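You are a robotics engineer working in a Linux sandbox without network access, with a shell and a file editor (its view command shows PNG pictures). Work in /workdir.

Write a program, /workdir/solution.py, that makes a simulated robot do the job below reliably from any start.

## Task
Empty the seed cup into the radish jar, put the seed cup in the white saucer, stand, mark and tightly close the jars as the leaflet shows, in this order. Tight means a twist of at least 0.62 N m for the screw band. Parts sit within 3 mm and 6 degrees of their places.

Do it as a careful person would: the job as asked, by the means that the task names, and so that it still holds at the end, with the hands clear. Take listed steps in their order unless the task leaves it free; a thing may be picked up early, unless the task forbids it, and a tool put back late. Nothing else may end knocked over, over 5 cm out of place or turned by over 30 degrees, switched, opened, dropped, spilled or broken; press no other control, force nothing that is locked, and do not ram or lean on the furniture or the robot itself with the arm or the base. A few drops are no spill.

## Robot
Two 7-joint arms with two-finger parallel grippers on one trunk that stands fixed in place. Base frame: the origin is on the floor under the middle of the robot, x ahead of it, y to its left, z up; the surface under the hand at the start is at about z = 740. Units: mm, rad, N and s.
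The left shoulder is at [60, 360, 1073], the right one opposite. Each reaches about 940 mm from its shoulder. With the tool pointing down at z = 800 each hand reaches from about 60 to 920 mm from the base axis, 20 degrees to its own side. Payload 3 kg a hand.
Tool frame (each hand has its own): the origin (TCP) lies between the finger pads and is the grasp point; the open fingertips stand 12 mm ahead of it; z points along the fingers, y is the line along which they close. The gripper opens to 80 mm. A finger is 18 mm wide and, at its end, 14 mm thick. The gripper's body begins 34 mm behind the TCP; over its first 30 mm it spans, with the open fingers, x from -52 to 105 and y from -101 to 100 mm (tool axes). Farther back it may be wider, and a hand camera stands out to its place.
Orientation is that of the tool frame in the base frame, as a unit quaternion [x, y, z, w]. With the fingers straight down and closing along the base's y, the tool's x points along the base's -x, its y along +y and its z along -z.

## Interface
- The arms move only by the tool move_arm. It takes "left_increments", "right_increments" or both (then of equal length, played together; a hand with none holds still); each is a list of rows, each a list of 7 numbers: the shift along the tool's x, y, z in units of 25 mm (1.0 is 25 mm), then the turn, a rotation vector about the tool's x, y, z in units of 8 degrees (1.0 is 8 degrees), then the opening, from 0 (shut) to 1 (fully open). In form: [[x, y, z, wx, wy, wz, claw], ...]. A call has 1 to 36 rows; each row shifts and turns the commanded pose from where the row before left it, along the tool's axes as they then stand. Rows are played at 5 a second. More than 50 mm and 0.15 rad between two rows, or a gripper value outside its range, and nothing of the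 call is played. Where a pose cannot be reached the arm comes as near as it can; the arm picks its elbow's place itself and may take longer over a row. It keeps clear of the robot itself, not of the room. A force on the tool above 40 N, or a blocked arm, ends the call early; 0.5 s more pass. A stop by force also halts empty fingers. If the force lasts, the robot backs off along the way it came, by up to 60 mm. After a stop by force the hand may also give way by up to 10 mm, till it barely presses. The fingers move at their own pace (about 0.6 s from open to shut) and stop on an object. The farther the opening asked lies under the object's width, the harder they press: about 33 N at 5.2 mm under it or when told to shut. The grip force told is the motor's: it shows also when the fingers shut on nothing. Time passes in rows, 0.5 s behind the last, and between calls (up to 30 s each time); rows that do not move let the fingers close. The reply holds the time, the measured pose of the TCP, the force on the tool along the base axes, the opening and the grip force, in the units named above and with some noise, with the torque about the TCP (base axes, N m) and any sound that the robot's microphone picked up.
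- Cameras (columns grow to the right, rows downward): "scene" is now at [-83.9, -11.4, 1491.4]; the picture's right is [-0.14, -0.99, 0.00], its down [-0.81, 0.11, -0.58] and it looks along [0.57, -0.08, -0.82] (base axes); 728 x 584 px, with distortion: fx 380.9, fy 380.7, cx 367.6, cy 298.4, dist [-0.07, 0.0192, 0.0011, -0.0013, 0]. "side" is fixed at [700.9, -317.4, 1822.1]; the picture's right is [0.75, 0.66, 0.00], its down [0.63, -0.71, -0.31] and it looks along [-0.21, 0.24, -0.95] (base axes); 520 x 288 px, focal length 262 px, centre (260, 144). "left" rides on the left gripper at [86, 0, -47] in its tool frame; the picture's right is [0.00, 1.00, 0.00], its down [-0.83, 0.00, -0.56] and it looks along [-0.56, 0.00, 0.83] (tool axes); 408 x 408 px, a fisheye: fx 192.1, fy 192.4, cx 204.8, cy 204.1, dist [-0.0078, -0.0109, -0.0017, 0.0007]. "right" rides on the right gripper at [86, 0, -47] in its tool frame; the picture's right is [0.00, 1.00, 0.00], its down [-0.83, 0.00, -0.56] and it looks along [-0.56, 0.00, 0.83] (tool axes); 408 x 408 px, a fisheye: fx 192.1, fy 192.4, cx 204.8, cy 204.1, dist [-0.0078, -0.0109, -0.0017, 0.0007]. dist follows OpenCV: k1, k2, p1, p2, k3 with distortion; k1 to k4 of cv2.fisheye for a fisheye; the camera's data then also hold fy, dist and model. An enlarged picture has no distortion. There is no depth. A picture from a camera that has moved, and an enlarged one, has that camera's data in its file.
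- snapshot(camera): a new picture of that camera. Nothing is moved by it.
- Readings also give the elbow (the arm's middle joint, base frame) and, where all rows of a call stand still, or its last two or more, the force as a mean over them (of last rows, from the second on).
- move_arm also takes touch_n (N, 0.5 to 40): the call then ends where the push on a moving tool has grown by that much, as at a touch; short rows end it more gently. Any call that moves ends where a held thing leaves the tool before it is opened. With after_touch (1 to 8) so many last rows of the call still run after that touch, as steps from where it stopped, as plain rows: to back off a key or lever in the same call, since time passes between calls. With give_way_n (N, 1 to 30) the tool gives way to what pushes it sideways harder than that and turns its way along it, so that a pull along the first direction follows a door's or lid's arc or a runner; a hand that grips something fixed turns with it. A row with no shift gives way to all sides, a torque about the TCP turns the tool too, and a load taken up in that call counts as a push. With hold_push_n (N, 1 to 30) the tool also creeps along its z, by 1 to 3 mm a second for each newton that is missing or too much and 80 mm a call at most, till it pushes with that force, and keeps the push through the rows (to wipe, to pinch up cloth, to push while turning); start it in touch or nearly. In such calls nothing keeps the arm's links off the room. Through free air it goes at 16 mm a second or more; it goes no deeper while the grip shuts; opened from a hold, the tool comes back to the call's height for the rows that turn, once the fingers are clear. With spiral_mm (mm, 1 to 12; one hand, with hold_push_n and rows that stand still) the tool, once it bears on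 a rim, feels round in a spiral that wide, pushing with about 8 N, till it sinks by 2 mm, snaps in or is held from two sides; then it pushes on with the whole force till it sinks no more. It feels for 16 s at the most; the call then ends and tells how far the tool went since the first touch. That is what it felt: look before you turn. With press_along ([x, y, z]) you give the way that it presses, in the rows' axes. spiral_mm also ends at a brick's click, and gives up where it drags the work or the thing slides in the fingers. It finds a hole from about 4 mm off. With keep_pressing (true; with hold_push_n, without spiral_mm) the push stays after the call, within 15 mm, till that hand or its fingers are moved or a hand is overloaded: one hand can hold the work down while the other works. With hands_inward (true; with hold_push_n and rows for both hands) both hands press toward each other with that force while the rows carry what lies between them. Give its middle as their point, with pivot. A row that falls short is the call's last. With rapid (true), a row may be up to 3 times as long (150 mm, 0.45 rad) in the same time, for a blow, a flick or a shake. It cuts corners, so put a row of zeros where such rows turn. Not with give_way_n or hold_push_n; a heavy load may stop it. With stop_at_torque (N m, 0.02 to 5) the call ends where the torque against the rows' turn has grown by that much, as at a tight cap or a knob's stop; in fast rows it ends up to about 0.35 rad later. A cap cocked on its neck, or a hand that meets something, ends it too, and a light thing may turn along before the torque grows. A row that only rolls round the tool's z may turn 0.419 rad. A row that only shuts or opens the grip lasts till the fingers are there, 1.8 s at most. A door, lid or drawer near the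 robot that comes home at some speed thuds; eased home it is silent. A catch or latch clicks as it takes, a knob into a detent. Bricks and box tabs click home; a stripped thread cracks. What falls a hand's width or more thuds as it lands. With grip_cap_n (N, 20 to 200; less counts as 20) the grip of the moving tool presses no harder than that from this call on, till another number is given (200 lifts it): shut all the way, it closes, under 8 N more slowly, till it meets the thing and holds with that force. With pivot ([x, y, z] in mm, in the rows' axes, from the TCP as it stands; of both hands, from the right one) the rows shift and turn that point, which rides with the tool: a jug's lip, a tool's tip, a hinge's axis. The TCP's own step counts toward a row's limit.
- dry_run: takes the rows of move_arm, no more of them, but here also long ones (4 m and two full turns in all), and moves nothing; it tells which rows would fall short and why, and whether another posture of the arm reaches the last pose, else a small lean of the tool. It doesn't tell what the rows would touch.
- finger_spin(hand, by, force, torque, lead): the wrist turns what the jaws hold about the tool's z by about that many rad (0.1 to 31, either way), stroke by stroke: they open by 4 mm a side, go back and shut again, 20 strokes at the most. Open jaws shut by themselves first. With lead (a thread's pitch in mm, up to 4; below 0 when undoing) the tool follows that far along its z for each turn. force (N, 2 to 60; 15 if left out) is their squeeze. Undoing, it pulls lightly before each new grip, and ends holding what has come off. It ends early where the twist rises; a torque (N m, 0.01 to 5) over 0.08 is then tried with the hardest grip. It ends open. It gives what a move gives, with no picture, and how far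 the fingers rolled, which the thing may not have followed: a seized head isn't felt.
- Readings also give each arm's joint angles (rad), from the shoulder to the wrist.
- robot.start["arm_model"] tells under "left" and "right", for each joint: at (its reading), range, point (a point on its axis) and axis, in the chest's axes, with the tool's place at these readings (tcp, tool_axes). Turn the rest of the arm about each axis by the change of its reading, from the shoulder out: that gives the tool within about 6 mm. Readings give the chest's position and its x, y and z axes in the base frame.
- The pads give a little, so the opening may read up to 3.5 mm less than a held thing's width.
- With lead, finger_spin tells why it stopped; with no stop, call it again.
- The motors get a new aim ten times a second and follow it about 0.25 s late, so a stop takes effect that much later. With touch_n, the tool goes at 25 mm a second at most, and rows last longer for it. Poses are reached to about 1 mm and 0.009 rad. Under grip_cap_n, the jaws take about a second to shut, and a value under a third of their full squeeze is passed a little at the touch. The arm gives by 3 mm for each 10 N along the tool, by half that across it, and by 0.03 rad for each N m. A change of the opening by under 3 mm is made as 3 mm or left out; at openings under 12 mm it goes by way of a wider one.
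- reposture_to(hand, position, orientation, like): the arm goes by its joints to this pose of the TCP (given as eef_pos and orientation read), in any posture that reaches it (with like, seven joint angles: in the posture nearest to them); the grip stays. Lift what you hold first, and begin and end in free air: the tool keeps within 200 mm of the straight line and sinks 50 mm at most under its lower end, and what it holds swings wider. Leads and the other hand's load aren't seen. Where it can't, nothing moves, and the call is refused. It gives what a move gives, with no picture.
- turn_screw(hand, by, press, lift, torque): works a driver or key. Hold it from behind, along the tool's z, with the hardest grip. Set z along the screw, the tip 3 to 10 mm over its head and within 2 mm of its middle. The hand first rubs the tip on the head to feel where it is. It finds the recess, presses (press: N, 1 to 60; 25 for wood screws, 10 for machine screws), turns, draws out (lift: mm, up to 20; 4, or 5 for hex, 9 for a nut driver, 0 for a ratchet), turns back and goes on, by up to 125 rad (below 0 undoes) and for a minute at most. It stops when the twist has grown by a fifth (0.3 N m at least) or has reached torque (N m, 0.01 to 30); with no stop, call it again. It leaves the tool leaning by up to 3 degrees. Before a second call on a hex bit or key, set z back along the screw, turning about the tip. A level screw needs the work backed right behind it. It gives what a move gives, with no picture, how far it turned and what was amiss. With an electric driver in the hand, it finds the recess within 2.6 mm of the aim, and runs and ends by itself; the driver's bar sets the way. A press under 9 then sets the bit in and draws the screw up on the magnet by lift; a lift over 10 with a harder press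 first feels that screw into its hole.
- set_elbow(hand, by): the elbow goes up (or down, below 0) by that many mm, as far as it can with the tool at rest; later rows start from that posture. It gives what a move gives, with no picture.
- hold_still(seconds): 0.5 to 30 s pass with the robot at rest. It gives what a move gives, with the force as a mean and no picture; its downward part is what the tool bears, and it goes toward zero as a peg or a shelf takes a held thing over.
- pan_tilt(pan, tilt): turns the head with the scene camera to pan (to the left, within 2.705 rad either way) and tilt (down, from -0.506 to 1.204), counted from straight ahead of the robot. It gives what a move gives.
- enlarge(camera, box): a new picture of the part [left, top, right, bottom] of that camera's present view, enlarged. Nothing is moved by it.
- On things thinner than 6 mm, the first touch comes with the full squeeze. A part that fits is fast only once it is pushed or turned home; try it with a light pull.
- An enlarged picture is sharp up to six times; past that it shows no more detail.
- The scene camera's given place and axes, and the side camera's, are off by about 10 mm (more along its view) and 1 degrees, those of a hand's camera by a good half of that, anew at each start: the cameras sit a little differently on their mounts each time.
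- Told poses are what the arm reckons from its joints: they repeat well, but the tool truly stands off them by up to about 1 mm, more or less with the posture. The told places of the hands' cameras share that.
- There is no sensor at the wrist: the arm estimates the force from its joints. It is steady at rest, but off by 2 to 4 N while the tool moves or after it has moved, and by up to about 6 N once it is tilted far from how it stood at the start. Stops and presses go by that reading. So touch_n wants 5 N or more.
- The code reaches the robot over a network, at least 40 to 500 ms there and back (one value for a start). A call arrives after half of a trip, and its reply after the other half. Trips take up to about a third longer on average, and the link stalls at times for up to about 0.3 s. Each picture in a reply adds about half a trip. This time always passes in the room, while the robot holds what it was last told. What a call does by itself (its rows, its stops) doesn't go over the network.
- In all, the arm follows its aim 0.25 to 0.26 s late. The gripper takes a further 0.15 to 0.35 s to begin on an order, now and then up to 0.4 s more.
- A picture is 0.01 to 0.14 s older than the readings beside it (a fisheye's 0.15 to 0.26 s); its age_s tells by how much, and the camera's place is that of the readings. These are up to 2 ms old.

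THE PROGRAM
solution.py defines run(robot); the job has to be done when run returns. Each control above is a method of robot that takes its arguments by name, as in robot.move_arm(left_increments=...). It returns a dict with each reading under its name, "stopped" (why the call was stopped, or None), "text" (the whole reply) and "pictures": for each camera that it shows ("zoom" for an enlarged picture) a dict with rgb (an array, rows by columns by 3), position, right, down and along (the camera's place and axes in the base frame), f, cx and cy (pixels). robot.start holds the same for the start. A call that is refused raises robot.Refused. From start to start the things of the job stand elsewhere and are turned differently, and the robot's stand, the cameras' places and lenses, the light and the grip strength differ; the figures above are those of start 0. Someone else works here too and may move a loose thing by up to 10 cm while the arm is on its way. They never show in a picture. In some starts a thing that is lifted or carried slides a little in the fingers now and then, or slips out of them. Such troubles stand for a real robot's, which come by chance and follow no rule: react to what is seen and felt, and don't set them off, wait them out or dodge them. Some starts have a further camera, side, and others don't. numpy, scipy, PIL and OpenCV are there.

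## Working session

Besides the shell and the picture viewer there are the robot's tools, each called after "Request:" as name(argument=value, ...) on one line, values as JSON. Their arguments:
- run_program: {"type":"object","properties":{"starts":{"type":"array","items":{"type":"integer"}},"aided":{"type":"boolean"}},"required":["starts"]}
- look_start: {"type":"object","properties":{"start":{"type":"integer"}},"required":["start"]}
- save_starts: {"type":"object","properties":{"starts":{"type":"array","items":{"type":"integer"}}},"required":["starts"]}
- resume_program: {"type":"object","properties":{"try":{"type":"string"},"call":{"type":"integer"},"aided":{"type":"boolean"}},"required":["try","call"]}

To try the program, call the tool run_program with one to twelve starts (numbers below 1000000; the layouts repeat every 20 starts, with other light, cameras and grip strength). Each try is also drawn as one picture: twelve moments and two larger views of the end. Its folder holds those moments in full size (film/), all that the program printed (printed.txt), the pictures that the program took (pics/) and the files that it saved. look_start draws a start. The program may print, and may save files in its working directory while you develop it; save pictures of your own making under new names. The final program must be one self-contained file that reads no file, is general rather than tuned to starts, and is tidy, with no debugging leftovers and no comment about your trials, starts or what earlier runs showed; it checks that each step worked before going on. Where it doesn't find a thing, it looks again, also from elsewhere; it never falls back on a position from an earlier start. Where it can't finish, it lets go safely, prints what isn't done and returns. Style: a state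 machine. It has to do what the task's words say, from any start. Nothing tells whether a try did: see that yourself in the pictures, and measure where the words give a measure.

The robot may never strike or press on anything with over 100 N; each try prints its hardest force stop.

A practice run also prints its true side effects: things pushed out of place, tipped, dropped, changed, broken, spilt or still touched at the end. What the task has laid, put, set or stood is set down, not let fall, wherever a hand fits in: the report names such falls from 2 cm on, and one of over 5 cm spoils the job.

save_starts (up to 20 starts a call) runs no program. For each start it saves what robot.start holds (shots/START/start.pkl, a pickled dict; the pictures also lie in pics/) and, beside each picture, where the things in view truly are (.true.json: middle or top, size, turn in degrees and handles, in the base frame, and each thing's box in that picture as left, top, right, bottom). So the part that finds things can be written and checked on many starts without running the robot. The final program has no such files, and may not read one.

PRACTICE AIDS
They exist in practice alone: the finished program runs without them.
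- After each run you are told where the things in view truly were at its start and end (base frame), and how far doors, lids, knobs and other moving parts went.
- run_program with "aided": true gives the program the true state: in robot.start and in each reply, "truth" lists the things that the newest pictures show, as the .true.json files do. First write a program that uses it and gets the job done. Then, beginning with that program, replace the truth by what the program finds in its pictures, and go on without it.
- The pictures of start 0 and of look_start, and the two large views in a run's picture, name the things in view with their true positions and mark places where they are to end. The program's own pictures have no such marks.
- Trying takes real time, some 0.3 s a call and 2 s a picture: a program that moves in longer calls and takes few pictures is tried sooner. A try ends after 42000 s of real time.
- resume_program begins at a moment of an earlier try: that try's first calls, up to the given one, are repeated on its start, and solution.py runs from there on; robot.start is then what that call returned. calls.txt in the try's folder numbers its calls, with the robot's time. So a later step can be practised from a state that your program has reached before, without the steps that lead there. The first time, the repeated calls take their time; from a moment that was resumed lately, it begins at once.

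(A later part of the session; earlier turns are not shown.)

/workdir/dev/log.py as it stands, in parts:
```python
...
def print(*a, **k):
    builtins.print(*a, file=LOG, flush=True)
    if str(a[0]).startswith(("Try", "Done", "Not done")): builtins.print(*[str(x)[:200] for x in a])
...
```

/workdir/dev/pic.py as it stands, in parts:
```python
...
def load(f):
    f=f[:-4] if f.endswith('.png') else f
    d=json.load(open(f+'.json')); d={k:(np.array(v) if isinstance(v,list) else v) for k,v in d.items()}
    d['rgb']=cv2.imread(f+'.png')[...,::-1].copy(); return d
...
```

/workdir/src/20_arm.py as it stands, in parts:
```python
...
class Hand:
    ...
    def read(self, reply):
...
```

```bash
cd /workdir
for s in 40 41 43 44; do echo == $s; grep -v "measure\|^\[[0-9]* [0-9]*s\] [a-z]" runs/015_start$s/log.txt | sed 's/true-tcp//; s/goal [0-9.]* //; s/seated \[[^]]* \([0-9.]*\) *\]/seat \1/' | cut -c1-150 | grep -v "^twist\|^stroke" | tail -48; done | cut -c1-120 | head -150
```

```text
== 40
[20 35s]   mount [0.55, -4.6, 6.53, 0.12, 0.29, 0.39]
[36 61s]    took cup [120. -50.]  [-0.1 -0.8 -7.4] tilt 0 yaw -164.0 [761.0, 795.0] gap 38.8
[50 105s]    seat 774.6 Fz 3.1  [ 0.1  0.  -7.6] tilt 0 yaw -74.0 [750.0, 784.0] gap 38.8
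[64 126s]   mount [-0.83, 3.68, 3.4, -0.13, -0.37, -0.24]
[75 142s]    took stand [-171.8    0. ]  [ -7.9 -44.9 -10. ] tilt 0 yaw -82.0 [754.0, 789.0] gap 26.0
[81 150s]    seat 767.8 Fz -1.6  [-14.2 -42.8 -10.8] tilt 0 yaw -90.0 [740.0, 774.0] gap 26.0
[98 172s]    took radish jar [-180.    0.]  [  1.1  -0.7 -47. ] tilt 0 yaw -93.0 [759.0, 864.0] gap 48.6
[106 185s]    seat 851.8 Fz 1.6  [  1.   -0.5 -46.8] tilt 0 yaw -93.0 [752.0, 857.0] gap 48.6
[120 203s]    took mung jar [-180.    0.]  [  0.3  -0.7 -48. ] tilt 0 yaw -94.0 [759.0, 864.0] gap 48.6
[129 218s]    seat 852.1 Fz 1.1  [  0.5  -1.  -47.1] tilt 0 yaw -139.0 [752.0, 857.0] gap 48.6
[143 236s]    took lentil jar [-210.    0.]  [  0.7  -0.9 -47. ] tilt 0 yaw 83.0 [754.0, 859.0] gap 49.0
[152 250s]    seat 851.3 Fz 1.5  [  0.8  -0.8 -46.3] tilt 0 yaw 68.0 [752.0, 857.0] gap 49.0
[167 272s]    took screen [120.   0.]  [  0.8   0.3 -11.6] tilt 0 yaw -90.0 [761.0, 774.0] gap 47.4
[176 286s]    seat 869.3 Fz 5.5  [  0.4   0.4 -11.3] tilt 0 yaw -75.0 [851.0, 864.0] gap 47.4
[190 304s]    took screen [165.   0.]  [  1.1  -0.1 -11.5] tilt 0 yaw -19.0 [761.0, 774.0] gap 47.4
[198 317s]    seat 869.4 Fz 0.3  [  0.   -0.8 -12.4] tilt 0 yaw -49.0 [851.0, 864.0] gap 47.4
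[212 334s]    took screen [135.   0.]  [  0.5   0.4 -12.5] tilt 0 yaw -171.0 [761.0, 774.0] gap 47.4
[221 348s]    seat 870.1 Fz -0.8  [ -0.2   0.4 -13.1] tilt 0 yaw -171.0 [851.0, 864.0] gap 47.4
[234 365s]    took band [105.   0.]  [ 0.1  0.8 -8.7] tilt 0 yaw 173.0 [760.0, 781.0] gap 55.4
[244 382s]    seat 874.5 Fz -0.4  [ 0.   0.7 -8.5] tilt 2 yaw -157.0 [855.0, 878.0] gap 55.4
[256 398s]    took band [105.   0.]  [ 0.8  0.1 -7.5] tilt 0 yaw 90.0 [761.0, 782.0] gap 55.1
[263 410s]    seat 873.5 Fz 0.2  [ 0.4 -0.4 -7.5] tilt 1 yaw 105.0 [856.0, 877.0] gap 55.1
[277 427s]    took band [180.   0.]  [ 1.3  0.8 -8.8] tilt 0 yaw 178.0 [761.0, 782.0] gap 55.4
[286 441s]    seat 869.7 Fz 0.8  [ 0.6  0.7 -7.7] tilt 0 yaw -138.0 [852.0, 873.0] gap 55.4
[378 607s]    took radish marker [-0. 34.]  [  1.5   0.8 -16.4] tilt 0 yaw -90.0 [761.0, 809.0] gap 44.0
[383 619s]    seat 792.6 Fz 0.1  [  0.5   0.5 -16.6] tilt 0 yaw -90.0 [752.0, 800.0] gap 44.0
[400 641s]    took mung marker [-0.1 34. ]  [  1.1   0.3 -16.3] tilt 0 yaw -90.0 [761.0, 809.0] gap 44.0
[404 650s]    seat  Fz 0.1  [  0.3   0.7 -16. ] tilt 0 yaw -89.0 [752.0, 800.0] gap 44.0
[421 672s]    took lentil marker [-0.7 34. ]  [  0.9   0.9 -15.7] tilt 0 yaw -90.0 [761.0, 809.0] gap 44.0
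[427 683s]    seat 792.3 Fz 0.7  [  0.9   0.8 -16.3] tilt 1 yaw -89.0 [752.0, 800.0] gap 44.0
band top 869.0341659324364
[441 704s]    took band [105.   0.]  [-0.3  0.5 -3.6] tilt 1 yaw -139.0 [863.0, 885.0] gap 55.6
[485 766s]    seat  Fz 4.6  [ 0.1  0.4 -3. ] tilt 1 yaw -139.0 [848.0, 869.0] gap 55.6
band top 865.6789483794089
[499 783s]    took band [105.   0.]  [ 0.1  0.4 -6.4] tilt 0 yaw 98.0 [860.0, 881.0] gap 55.1
[527 827s]    seat 862.4 Fz -0.1  [-0.2  0.4 -6.4] tilt 1 yaw 98.0 [845.0, 867.0] gap 55.1
band top 865.9690854532523
[541 844s]    took band [105.   0.]  [ 0.4  0.5 -6. ] tilt 1 yaw -147.0 [860.0, 881.0] gap 55.3
[586 908s]    seat 861.8 Fz 1.5  [ 0.1 -0.6 -5.8] tilt 0 yaw -122.0 [845.0, 866.0] gap 55.4
Done.
== 41
[18 32s]   mount [-5.27, 4.41, 7.17, 0.46, 0.08, 0.09]
[34 57s]    took cup [120. -50.]  [ 0.2  0.4 -6.2] tilt 0 yaw 171.0 [761.0, 795.0] gap 38.5
[48 101s]    seat 773.3 Fz 0.0  [-0.5 -0.6 -6.3] tilt 0 yaw -84.0 [750.0, 784.0] gap 38.5
[62 120s]   mount [5.06, 4.27, 7.93, -0.11, -0.18, -0.12]
[75 140s]    took stand [-75.9   0. ]  [ 44.9  -3.3 -10.5] tilt 0 yaw 14.0 [754.0, 790.0] gap 25.9
[81 149s]    seat 767.1 Fz -3.0  [ 37.6 -24.9 -10.1] tilt 0 yaw -15.0 [740.0, 774.0] gap 25.9
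[98 169s]    took radish jar [-105.    0.]  [  0.5   0.2 -47.7] tilt 0 yaw 23.0 [760.0, 865.0] gap 47.7
[107 184s]    seat  Fz 0.1  [  0.5   0.  -47. ] tilt 0 yaw 23.0 [752.0, 857.0] gap 47.7
Trying to stand the mung jar: the left fingers are 0 mm apart, not on the mung jar
[139 228s]    took mung jar [-60.   0.]  [  0.2   0.1 -47.1] tilt 0 yaw -17.0 [759.0, 864.0] gap 48.8
[148 243s]    seat  Fz -1.7  [ -1.    0.3 -47. ] tilt 0 yaw -17.0 [752.0, 857.0] gap 48.8
[162 259s]    took lentil jar [-60.   0.]  [ -0.3   0.2 -47.1] tilt 0 yaw 85.0 [753.0, 858.0] gap 48.8
[169 271s]    seat  Fz -0.3  [  0.6   0.6 -47. ] tilt 0 yaw -4.0 [752.0, 857.0] gap 48.8
[182 290s]    took screen [60.  0.]  [  0.   -0.6 -12.1] tilt 0 yaw -81.0 [760.0, 773.0] gap 46.9
[191 303s]    seat 869.9 Fz -0.9  [ -1.3   0.3 -12.9] tilt 0 yaw -111.0 [851.0, 864.0] gap 46.9
[204 318s]    took screen [90.  0.]  [  0.4   0.  -12.5] tilt 0 yaw -20.0 [761.0, 774.0] gap 47.1
[213 332s]    seat 869.8 Fz 0.7  [  0.3   0.3 -11.8] tilt 0 yaw 10.0 [851.0, 864.0] gap 47.1
[227 349s]    took screen [150.   0.]  [  0.3   0.2 -12.5] tilt 0 yaw -90.0 [760.0, 774.0] gap 47.2
[236 362s]    seat 869.8 Fz 1.5  [  0.5   0.3 -11.8] tilt 0 yaw -105.0 [851.0, 864.0] gap 47.2
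[250 379s]    took band [105.   0.]  [ 0.4 -0.4 -7.7] tilt 0 yaw 90.0 [761.0, 782.0] gap 55.0
[258 391s]    seat 874.5 Fz 1.5  [ 0.8 -0.2 -7.5] tilt 0 yaw 107.0 [857.0, 878.0] gap 54.8
[272 408s]    took band [30.  0.]  [-0.3 -0.1 -7.1] tilt 0 yaw -50.0 [761.0, 782.0] gap 54.6
[281 421s]    seat 869.5 Fz 2.1  [-0.5  0.  -7.5] tilt 0 yaw -50.0 [852.0, 873.0] gap 54.6
[295 437s]    took band [75.  0.]  [ 0.2 -0.4 -8. ] tilt 0 yaw 90.0 [761.0, 782.0] gap 55.0
[304 452s]    seat 869.3 Fz 0.4  [ 0.2  0.7 -7.3] tilt 0 yaw 134.0 [852.0, 872.0] gap 54.9
[394 610s]    took radish marker [-0. 34.]  [ -0.6   0.5 -15.4] tilt 0 yaw -90.0 [762.0, 810.0] gap 43.9
[400 622s]    seat 791.5 Fz -0.7  [  0.1  -0.9 -15.5] tilt 0 yaw -15.0 [752.0, 800.0] gap 43.9
[417 643s]    took mung marker [-0. 34.]  [ -0.8   0.3 -15.9] tilt 0 yaw -90.0 [761.0, 809.0] gap 43.9
[423 654s]    seat 791.7 Fz 0.0  [  0.1  -1.3 -15.7] tilt 0 yaw -15.0 [752.0, 800.0] gap 43.9
[442 681s]    took lentil marker [-0.6 34. ]  [ -0.8   0.8 -16.1] tilt 0 yaw -90.0 [761.0, 809.0] gap 43.9
[446 691s]    seat 791.8 Fz 1.5  [ -0.2  -0.5 -15.8] tilt 0 yaw -14.0 [752.0, 800.0] gap 43.9
band top 865.6541424117731
[462 717s]    took band [120.   0.]  [-0.1  0.3 -6.4] tilt 1 yaw 108.0 [860.0, 882.0] gap 54.8
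[493 761s]    seat 862.4 Fz 2.3  [-0.4  0.3 -6.4] tilt 1 yaw 110.0 [845.0, 867.0] gap 54.6
band top 865.3124151997866
[507 777s]    took band [120.   0.]  [-0.2  1.  -6.2] tilt 0 yaw -46.0 [861.0, 882.0] gap 54.9
[550 836s]    seat 862.2 Fz 2.4  [ 0.3  0.2 -6.2] tilt 0 yaw -26.0 [845.0, 866.0] gap 54.6
band top 865.874786380961
[564 851s]    took band [120.   0.]  [-0.1  0.4 -6.6] tilt 0 yaw 136.0 [860.0, 881.0] gap 55.0
[609 912s]    seat 862.3 Fz 1.0  [ 0.   0.7 -6.3] tilt 0 yaw 161.0 [845.0, 866.0] gap 55.4
Done.
== 43
[19 36s]   mount [-5.41, -0.4, -13.84, -0.42, 0.1, 0.16]
[34 59s]    took cup [-120.  -50.]  [-0.5  0.1 -7.8] tilt 0 yaw -65.0 [761.0, 795.0] gap 38.6
[47 96s]    seat 774.6 Fz 1.6  [ 0.3  0.3 -7.6] tilt 0 yaw -65.0 [750.0, 784.0] gap 38.6
[61 118s]   mount [1.11, 3.09, -4.24, -0.59, -0.04, -0.01]
[73 146s]    took stand [-89.3   0. ]  [-43.2  13.3 -10.2] tilt 0 yaw -179.0 [754.0, 789.0] gap 26.0
[79 159s]    seat 767.2 Fz -1.8  [ 20.5 -40.5 -10.2] tilt 0 yaw -45.0 [740.0, 774.0] gap 26.0
[96 183s]    took radish jar [45.  0.]  [ -0.7  -0.7 -48.1] tilt 0 yaw -84.0 [759.0, 864.0] gap 47.6
[105 198s]    seat 852.5 Fz 0.9  [ -0.1  -0.1 -47.5] tilt 0 yaw -84.0 [752.0, 857.0] gap 47.6
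[117 216s]    took mung jar [45.  0.]  [ -0.6   0.  -46.9] tilt 0 yaw 158.0 [759.0, 864.0] gap 48.8
[126 233s]    seat 852.1 Fz 2.0  [ -0.5   0.6 -47.1] tilt 0 yaw 113.0 [752.0, 857.0] gap 48.8
[139 251s]    took lentil jar [0. 0.]  [  0.    0.7 -47.6] tilt 0 yaw 25.0 [759.0, 864.0] gap 47.6
[148 267s]    seat 852.5 Fz 1.1  [  0.6  -0.1 -47.5] tilt 0 yaw 25.0 [752.0, 857.0] gap 47.6
[162 290s]    took screen [75.  0.]  [  0.3  -1.6 -12.3] tilt 0 yaw -87.0 [761.0, 774.0] gap 47.6
[171 305s]    seat 869.4 Fz -0.5  [  1.1  -0.9 -12.4] tilt 0 yaw -72.0 [851.0, 864.0] gap 47.6
[185 324s]    took screen [60.  0.]  [ -0.2  -0.6 -12.9] tilt 0 yaw -87.0 [761.0, 774.0] gap 46.9
[193 339s]    seat  Fz -0.4  [  1.2  -1.2 -12. ] tilt 0 yaw -57.0 [851.0, 864.0] gap 46.9
[207 358s]    took screen [45.  0.]  [  0.3  -1.2 -12.2] tilt 0 yaw -87.0 [761.0, 774.0] gap 47.4
[216 373s]    seat 869.5 Fz -0.6  [ -0.1  -0.6 -11.5] tilt 0 yaw -132.0 [851.0, 864.0] gap 47.4
[230 392s]    took band [15.  0.]  [-0.4 -1.  -7.6] tilt 0 yaw 94.0 [761.0, 781.0] gap 54.5
[239 407s]    seat 875.6 Fz 0.9  [ 0.6 -0.8 -8.6] tilt 0 yaw 79.0 [857.0, 878.0] gap 54.5
[253 427s]    took band [0. 0.]  [ 1.3 -1.2 -7.7] tilt 0 yaw -165.0 [761.0, 781.0] gap 55.0
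   [262] spiral from [[497.7, 399.6, 1119.6], [574.5, 14.4, 881.9]] he tool's z of: [1.92, -4.887] the right tool went s
Trying to put a band on the mung jar: the band stops 8 mm over its seat
[276 491s]    seat  Fz 0.0  [ 0.4 -0.5 -7. ] tilt 2 yaw -78.0 [857.0, 879.0] gap 54.5
[290 510s]    took band [30.  0.]  [-0.3 -0.7 -7.8] tilt 0 yaw 10.0 [761.0, 782.0] gap 55.4
[300 542s]    seat 869.3 Fz 0.3  [ 0.5 -0.8 -6.3] tilt 2 yaw -19.0 [851.0, 874.0] gap 55.2
Trying to start the mung jar's band: the fingers are not on the band
Trying to start the mung jar's band: the fingers are not on the band
Trying to start the mung jar's band: the fingers are not on the band
Trying to start the mung jar's band: the fingers are not on the band
Not done: start the mung jar's band; start the lentil jar's band; mark the radish jar; mark the mung jar; mark the lenti
== 44
[31 49s]    took radish jar [-150.    0.]  [ -0.5   0.2 -48.5] tilt 0 yaw 64.0 [759.0, 864.0] gap 48.4
[37 57s]    seat 846.6 Fz 0.7  [ -0.3   0.6 -47.6] tilt 0 yaw 63.0 [746.0, 851.0] gap 48.4
[54 79s]    took cup [-60. -50.]  [ 0.1  0.  -6.8] tilt 0 yaw 134.0 [761.0, 795.0] gap 39.4
[65 115s]    seat 773.6 Fz 1.3  [-0.4  0.7 -6.6] tilt 0 yaw -75.0 [750.0, 784.0] gap 39.4
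[79 135s]   mount [6.52, 1.3, -4.65, 0.27, -0.1, -0.02]
[91 156s]    took stand [-116.9    0. ]  [-32.1  33.  -11.3] tilt 0 yaw 153.0 [754.0, 789.0] gap 25.8
[97 167s]    seat 767.5 Fz -0.1  [-14.1 -42.8 -10.5] tilt 0 yaw -90.0 [740.0, 774.0] gap 25.8
[114 188s]    took radish jar [0. 0.]  [ -0.5   0.6 -47.7] tilt 0 yaw 63.0 [759.0, 864.0] gap 48.7
[123 202s]    seat 852.6 Fz 1.4  [  0.1   0.7 -47.6] tilt 0 yaw 63.0 [752.0, 858.0] gap 48.7
[137 219s]    took mung jar [-60.   0.]  [  0.2  -0.5 -47.5] tilt 0 yaw -154.0 [759.0, 864.0] gap 48.7
[145 233s]    seat 852.4 Fz 2.5  [  0.8  -0.2 -47.4] tilt 0 yaw -154.0 [752.0, 857.0] gap 48.7
[159 249s]    took lentil jar [-60.   0.]  [  0.6   0.6 -47.9] tilt 0 yaw 26.0 [758.0, 863.0] gap 48.7
[168 264s]    seat 852.5 Fz 2.1  [ -0.4   0.5 -47.5] tilt 0 yaw -20.0 [752.0, 857.0] gap 48.7
[183 284s]    took screen [105.   0.]  [ -0.4  -0.7 -13.4] tilt 0 yaw -94.0 [761.0, 774.0] gap 47.0
[192 297s]    seat 870.4 Fz 0.7  [  0.3  -0.1 -12.4] tilt 0 yaw -64.0 [851.0, 864.0] gap 47.0
[205 313s]    took screen [135.   0.]  [  0.4  -0.6 -11.6] tilt 0 yaw -94.0 [761.0, 774.0] gap 47.6
[213 326s]    seat 869.7 Fz 1.1  [  0.2  -0.6 -11.7] tilt 0 yaw -94.0 [851.0, 864.0] gap 47.6
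[226 341s]    took screen [135.   0.]  [ -0.3  -0.5 -12.2] tilt 0 yaw 176.0 [761.0, 774.0] gap 47.3
[235 354s]    seat 870.4 Fz 0.1  [  0.1  -0.1 -12.4] tilt 0 yaw 176.0 [851.0, 864.0] gap 47.3
[248 372s]    took band [15.  0.]  [-0.6 -0.2 -8. ] tilt 0 yaw -3.0 [761.0, 781.0] gap 55.1
[257 384s]    seat 875.4 Fz -0.3  [ 0.2 -0.5 -8.4] tilt 0 yaw -62.0 [857.0, 878.0] gap 55.1
[271 402s]    took band [-75.   0.]  [ 0.2 -1.1 -7. ] tilt 0 yaw 86.0 [761.0, 782.0] gap 55.4
[280 415s]    seat 874.1 Fz 1.0  [ 0.9 -1.2 -7.1] tilt 0 yaw 102.0 [857.0, 878.0] gap 55.4
[294 433s]    took band [-45.   0.]  [ 0.  -1.3 -8.4] tilt 0 yaw -154.0 [761.0, 782.0] gap 55.4
[304 449s]    seat 872.5 Fz 0.0  [ 1.3 -1.8 -7.5] tilt 8 yaw -153.0 [850.0, 880.0] gap 55.1
[394 613s]    took radish marker [-4.5 34. ]  [  0.   -0.8 -15.9] tilt 0 yaw -94.0 [761.0, 809.0] gap 44.1
[400 626s]    seat  Fz 0.6  [  0.6  -0.5 -16. ] tilt 0 yaw -91.0 [752.0, 800.0] gap 44.1
[417 648s]    took mung marker [-4.4 34. ]  [  0.2  -0.6 -16.5] tilt 0 yaw -94.0 [761.0, 809.0] gap 44.1
[422 658s]    seat 792.4 Fz 2.3  [  0.5  -0.7 -16.4] tilt 0 yaw -90.0 [752.0, 800.0] gap 44.1
[441 685s]    took lentil marker [-4.4 34. ]  [  1.4  -0.4 -16. ] tilt 0 yaw -94.0 [761.0, 809.0] gap 44.1
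[447 696s]    seat  Fz 1.1  [  1.2  -0.4 -16. ] tilt 1 yaw -90.0 [752.0, 800.0] gap 44.1
band top 865.7766959062182
[463 724s]    took band [105.   0.]  [ 0.4 -1.  -7.1] tilt 0 yaw 10.0 [860.0, 881.0] gap 55.1
[508 785s]    seat 862.9 Fz 0.3  [-0.1 -1.1 -6.9] tilt 0 yaw 26.0 [845.0, 866.0] gap 54.5
```

```bash
cd /workdir && for s in 40 41 43 44; do echo == $s; grep "^stroke" runs/015_start$s/log.txt | awk '{printf "%s>%s ", $2, $3}'; echo; grep "^twist\|^band top" runs/015_start$s/log.txt | sed 's/twist \[\([^]]*\)\].*/(\1)/; s/band top/\ntop/' | tr '\n' ' ' | tr -s ' '; echo; done; echo; grep -n -B3 -A3 "mung jar" runs/015_start41/log.txt | sed -n 1,22p | cut -c1-140; grep -A8 "spiral" runs/015_start43/log.txt | cut -c1-400 | head -3; tail -22 runs/015_start43/log.txt | cut -c1-220; tail -24 runs/015_start44/log.txt | grep -v twist | cut -c1-200
```

```text
== 40
862.9>863.2 863.4>854.0 860.8>857.1 866.3>863.3 864.7>861.7 862.3>862.1 867.2>864.8 864.8>861.7 863.2>862.7 
 top 869.0341659324364 (0. 0.) (0. 0.) (0.1 0. ) (0.1 0. ) ( 0.1 -0.1) ( 0.2 -0.1) ( 0.2 -0.1) ( 0.1 -0.1) ( 0.1 -0.1) ( 0.1 -0. ) ( 0.1 -0. ) ( 0.1 -0. ) top 865.6789483794089 (0.5 0.3) (0.8 0.7) (1. 1.) top 865.9690854532523 (0.5 0.5) (0.5 0.6) (0.6 0.6) (0.6 0.6) (0.5 0.5) (0.4 0.4) (0.4 0.4) (0.5 0.5) (0.8 0.8) (0.8 0.7) (0.7 0.6) (0.5 0.5) 
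== 41
867.0>864.1 864.6>862.1 862.8>862.7 866.5>864.1 864.7>861.7 863.5>864.4 866.6>863.6 865.0>861.6 862.4>862.0 
 top 865.6541424117731 (0.3 0.4) (0.5 0.5) (0.7 0.7) (0.8 0.8) (1. 0.9) top 865.3124151997866 (0.5 0.4) (0.7 0.7) (0.5 0.6) (0.7 0.7) (0.7 0.7) (0.6 0.7) (0.6 0.5) (0.5 0.5) (0.5 0.4) (0.2 0.2) (0.3 0.2) (0.8 0.9) top 865.874786380961 (0.5 0.6) (0.7 0.7) (0.5 0.5) (0.5 0.5) (0.3 0.3) (0.3 0.2) (0.2 0.1) (0.2 0.2) (0.6 0.4) (0.8 0.6) (0.6 0.6) (0.5 0.6) 
== 43
866.0>865.9 864.7>861.1 864.3>860.7 

== 44
865.6>864.4 864.5>860.7 862.8>859.6 867.0>863.7 864.7>861.5 863.2>862.8 866.3>866.3 862.5>862.7 862.6>862.3 
 top 865.7766959062182 (0.3 0.4) (0.5 0.6) (0.4 0.5) (0.5 0.4) (0.6 0.5) (0.7 0.6) (0.6 0.4) (0.5 0.3) (0.4 0.2) (0.3 0.2) ( 0. -0.2) (0.8 0.6) top 865.6986063756466 (0.5 0.5) (0.5 0.5) (0.5 0.4) (0.4 0.2) (0.3 0.1) (0.3 0.2) (0.7 0.5) (0.8 0.7) (0.9 0.7) (0.6 0.5) (0.6 0.6) (0.6 0.5) top 869.7548751078891 top 872.9472003398116 top 872.3105052519481 top 871.8411442556061 

17-[98 169s]    took radish jar [-105.    0.] true-tcp [  0.5   0.2 -47.7] tilt 0 yaw 23.0 [760.0, 865.0] gap 47.7
18-[101 175s]   measure well [531.9   5.9] moved [ 0.3 -0.4] dz 0.4 err None
19-[107 184s]    seated [532.5   6.  852. ] goal 852.0 Fz 0.1 true-tcp [  0.5   0.  -47. ] tilt 0 yaw 23.0 [752.0, 857.0] gap 47.7
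20:[109 186s] stand the mung jar
21-[112 190s]   measure jar [710. 391.] moved [-2.3  0.9] dz -1.5 err [1. 0.]
22:Trying to stand the mung jar: the left fingers are 0 mm apart, not on the mung jar
23:[127 209s] stand the mung jar
24-[130 217s]   measure jar [672.9 327. ] moved [-2.   0.7] dz 0.2 err [0.9 1. ]
25:[139 228s]    took mung jar [-60.   0.] true-tcp [  0.2   0.1 -47.1] tilt 0 yaw -17.0 [759.0, 864.0] gap 48.8
26-[142 234s]   measure well [615.7 -16. ] moved [ 0.9 -0.7] dz 0.4 err None
27-[148 243s]    seated [616.  -16.3 852. ] goal 852.0 Fz -1.7 true-tcp [ -1.    0.3 -47. ] tilt 0 yaw -17.0 [752.0, 857.0] gap 48.8
28-[150 245s] stand the lentil jar
--
35-[182 290s]    took screen [60.  0.] true-tcp [  0.   -0.6 -12.1] tilt 0 yaw -81.0 [760.0, 773.0] gap 46.9
36-[185 295s]   measure jar [533.    5.7] moved [ 1.1 -0.2] dz 3.6 err [-0.  -0.3]
37-[191 303s]    seated [533.3   5.7 869.9] goal 869.9 Fz -0.9 true-tcp [ -1.3   0.3 -12.9] tilt 0 yaw -111.0 [851.0, 864.0] gap 46.9
38:[193 305s] put a screen on the mung jar
39-[196 309s]   measure screen [ 518.1 -403.7] moved [0.2 0. ] dz -0.5 err [0.1 0.3]
40-[204 318s]    took screen [90.  0.] true-tcp [  0.4   0.  -12.5] tilt 0 yaw -20.0 [761.0, 774.0] gap 47.1
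41-[207 325s]   measure jar [615.5 -16.5] moved [-0.1 -0.5] dz 3.9 err [ 0.5 -0.5]
--
50-[250 379s]    took band [105.   0.] true-tcp [ 0.4 -0.4 -7.7] tilt 0 yaw 90.0 [761.0, 782.0] gap 55.0
   [262] spiral from [[497.7, 399.6, 1119.6], [574.5, 14.4, 881.9]] he tool's z of: [1.92, -4.887] the right tool went since the first touch: [-3.8, -4.6, -3.6] chest position: [0.1, -0.1, 1073.0] chest axes: [[1.0, 0.0, 0.0], [0.0, 1.0, 0.0], [0.0, 0.0, 1.0]] head pan, tilt: [0.002, 0.799] stops so far: 1, the hardest at 40 N
Trying to put a band on the mung jar: the band stops 8 mm over its seat
[267 466s] put a band on the mung jar
[276 491s]    seated [572.6  10.5 875. ] goal 875.0 Fz 0.0 true-tcp [ 0.4 -0.5 -7. ] tilt 2 yaw -78.0 [857.0, 879.0] gap 54.5
[278 494s] put a band on the lentil jar
[281 498s]   measure band [ 649.2 -380.3] moved [0.3 0.9] dz 0.3 err [-0.8  1.7]
[290 510s]    took band [30.  0.] true-tcp [-0.3 -0.7 -7.8] tilt 0 yaw 10.0 [761.0, 782.0] gap 55.4
[293 517s]   measure screen [634.5 -47.4] moved [-0.3  1. ] dz 0.5 err [-0.5  1.6]
   [299] stopped: stopped in row 2 (right hand): it sank and bears again, or is held from two sides; the commanded pose is now the measured one
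   [299] spiral from [[497.7, 399.8, 1119.7], [635.3, -47.9, 880.7]] 0] chest axes: [[1.0, 0.0, 0.0], [0.0, 1.0, 0.0], [0.0, 0.0, 1.0]] head pan, tilt: [0.002, 0.799] stops so far: 1, the hardest at 40 N stopped in row 2
[300 542s]    seated [639.5 -47.2 869.3] goal 869.3 Fz 0.3 true-tcp [ 0.5 -0.8 -6.3] tilt 2 yaw -19.0 [851.0, 874.0] gap 55.2
[302 546s] start the radish jar's band
stroke 866.0 865.9 [-0.1  0.1 -0.1] [-1.  -3.5  6. ]
stroke 864.7 861.1 [-0.4 -0.   0.1] [-2.3 -3.4  7.2]
stroke 864.3 860.7 [-0.3 -0.1  0.1] [-1.9 -1.6  6.4]
[327 598s] start the mung jar's band
Trying to start the mung jar's band: the fingers are not on the band
[339 622s] start the mung jar's band
Trying to start the mung jar's band: the fingers are not on the band
[350 645s] start the mung jar's band
Trying to start the mung jar's band: the fingers are not on the band
[360 668s] start the mung jar's band
Trying to start the mung jar's band: the fingers are not on the band
Not done: start the mung jar's band; start the lentil jar's band; mark the radish jar; mark the mung jar; mark the lentil jar; tighten the radish jar; tighten the mung jar; tighten the lentil jar; take the hands away
[364 681s] end
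[566 860s]    seated [639.8  48.3 862.6] goal 862.6 Fz 0.4 true-tcp [ 0.2 -2.3 -6.6] tilt 0 yaw 124.0 [845.0, 866.0] gap 55.4
[568 862s] tighten the lentil jar
[574 867s]   measure band [643.4 -43.4] moved [ 4.8 -4.7] dz 3.8 err [ 1.4 -1.4]
band top 869.7548751078891
[583 878s]    took band [105.   0.] true-tcp [-0.4  1.1  3.1] tilt 20 yaw -109.0 [857.0, 903.0] gap 56.3
Trying to tighten the lentil jar: the fingers are not on the jar
[602 907s] tighten the lentil jar
[605 915s]   measure band [640.9 -42.9] moved [-2.5  0.5] dz 6.9 err [ 13.9 -86.9]
band top 872.9472003398116
   [606] heard: thud, thud
Trying to tighten the lentil jar: the right fingers are 48 mm apart, not on the band
[618 932s] tighten the lentil jar
[621 939s]   measure band [639.9 -43.2] moved [-1.  -0.3] dz 6.3 err [ -0.1 -89.2]
band top 872.3105052519481
Trying to tighten the lentil jar: the right fingers are 48 mm apart, not on the band
[633 954s] tighten the lentil jar
[636 961s]   measure band [639.6 -43.1] moved [-0.4  0. ] dz 5.8 err [ -0.4 -89.1]
band top 871.8411442556061
Trying to tighten the lentil jar: the right fingers are 48 mm apart, not on the band
Not done: tighten the lentil jar; take the hands away
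[643 971s] end
```

```bash
cd /workdir
sed -n '252,263p' runs/015_start43/calls.txt | tr '\n' ';'; echo; grep -A8 "put a band on the mung" runs/015_start43/log.txt | head -6 | cut -c1-160; sed -n '464,482p' runs/015_start44/calls.txt | tr '\n' ';'
cat > dev/e3.py <<'E'


def run(robot):
    np.set_printoptions(precision=2, suppress=True, linewidth=200)
    import pickle
    st = pickle.load(open('/workdir/shots/3/start.pkl', 'rb')) if 'arm_model' not in robot.start else None
    print(list(robot.start))
E
python3 - <<'E'
import json,glob
f=sorted(glob.glob('/workdir/runs/015_start44/pics/*.json'))[-30]
print(f, open(f).read()[:1200])
print(glob.glob('/workdir/runs/015_start44/*'))
E
```

```text
252 426.9 s move_arm;253 427.2 s snapshot;254 431.2 s move_arm;255 432.4 s move_arm;256 432.7 s enlarge;257 435.2 s move_arm;258 436.2 s move_arm;259 437.2 s move_arm;260 438.2 s move_arm;261 440.3 s move_arm;262 457.7 s move_arm;263 459.2 s move_arm;
[241 411s] put a band on the mung jar
[244 415s]   measure band [ 626.  -216.3] moved [2.1 0.4] dz 0.2 err [0.  1.7]
[253 427s]    took band [0. 0.] true-tcp [ 1.3 -1.2 -7.7] tilt 0 yaw -165.0 [761.0, 781.0] gap 55.0
[256 432s]   measure screen [573.8  14. ] moved [0.4 0.5] dz 0.8 err [-1.2  2. ]
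   [262] spiral from [[497.7, 399.6, 1119.6], [574.5, 14.4, 881.9]] he tool's z of: [1.92, -4.887] the right tool went since the first touch: [-3.8, -4.6, -3.6]
Trying to put a band on the mung jar: the band stops 8 mm over its seat
464 726.9 s move_arm;465 727.7 s move_arm;466 728.6 s move_arm;467 729.4 s move_arm;468 733.0 s move_arm;469 734.3 s move_arm;470 735.1 s move_arm;471 736.1 s move_arm;472 738.3 s move_arm;473 740.1 s move_arm;474 741.3 s move_arm;475 742.5 s move_arm;476 743.6 s move_arm;477 744.8 s move_arm;478 745.8 s move_arm;479 747.1 s move_arm;480 748.1 s move_arm;481 749.3 s move_arm;482 750.4 s move_arm;/workdir/runs/015_start44/pics/427_zoom.json {"position": [581.5, 125.7, 964.2], "right": [0.5001, 0.8659, -0.0046], "down": [0.719, -0.4122, 0.5596], "along": [0.4827, -0.2832, -0.8287], "f": 1281.7, "cx": 206.4, "cy": 1101.0, "age_s": 0.157}
['/workdir/runs/015_start44/log.txt', '/workdir/runs/015_start44/film', '/workdir/runs/015_start44/calls.txt', '/workdir/runs/015_start44/solution.py', '/workdir/runs/015_start44/printed.txt', '/workdir/runs/015_start44/pics', '/workdir/runs/015_start44/film.png']
```

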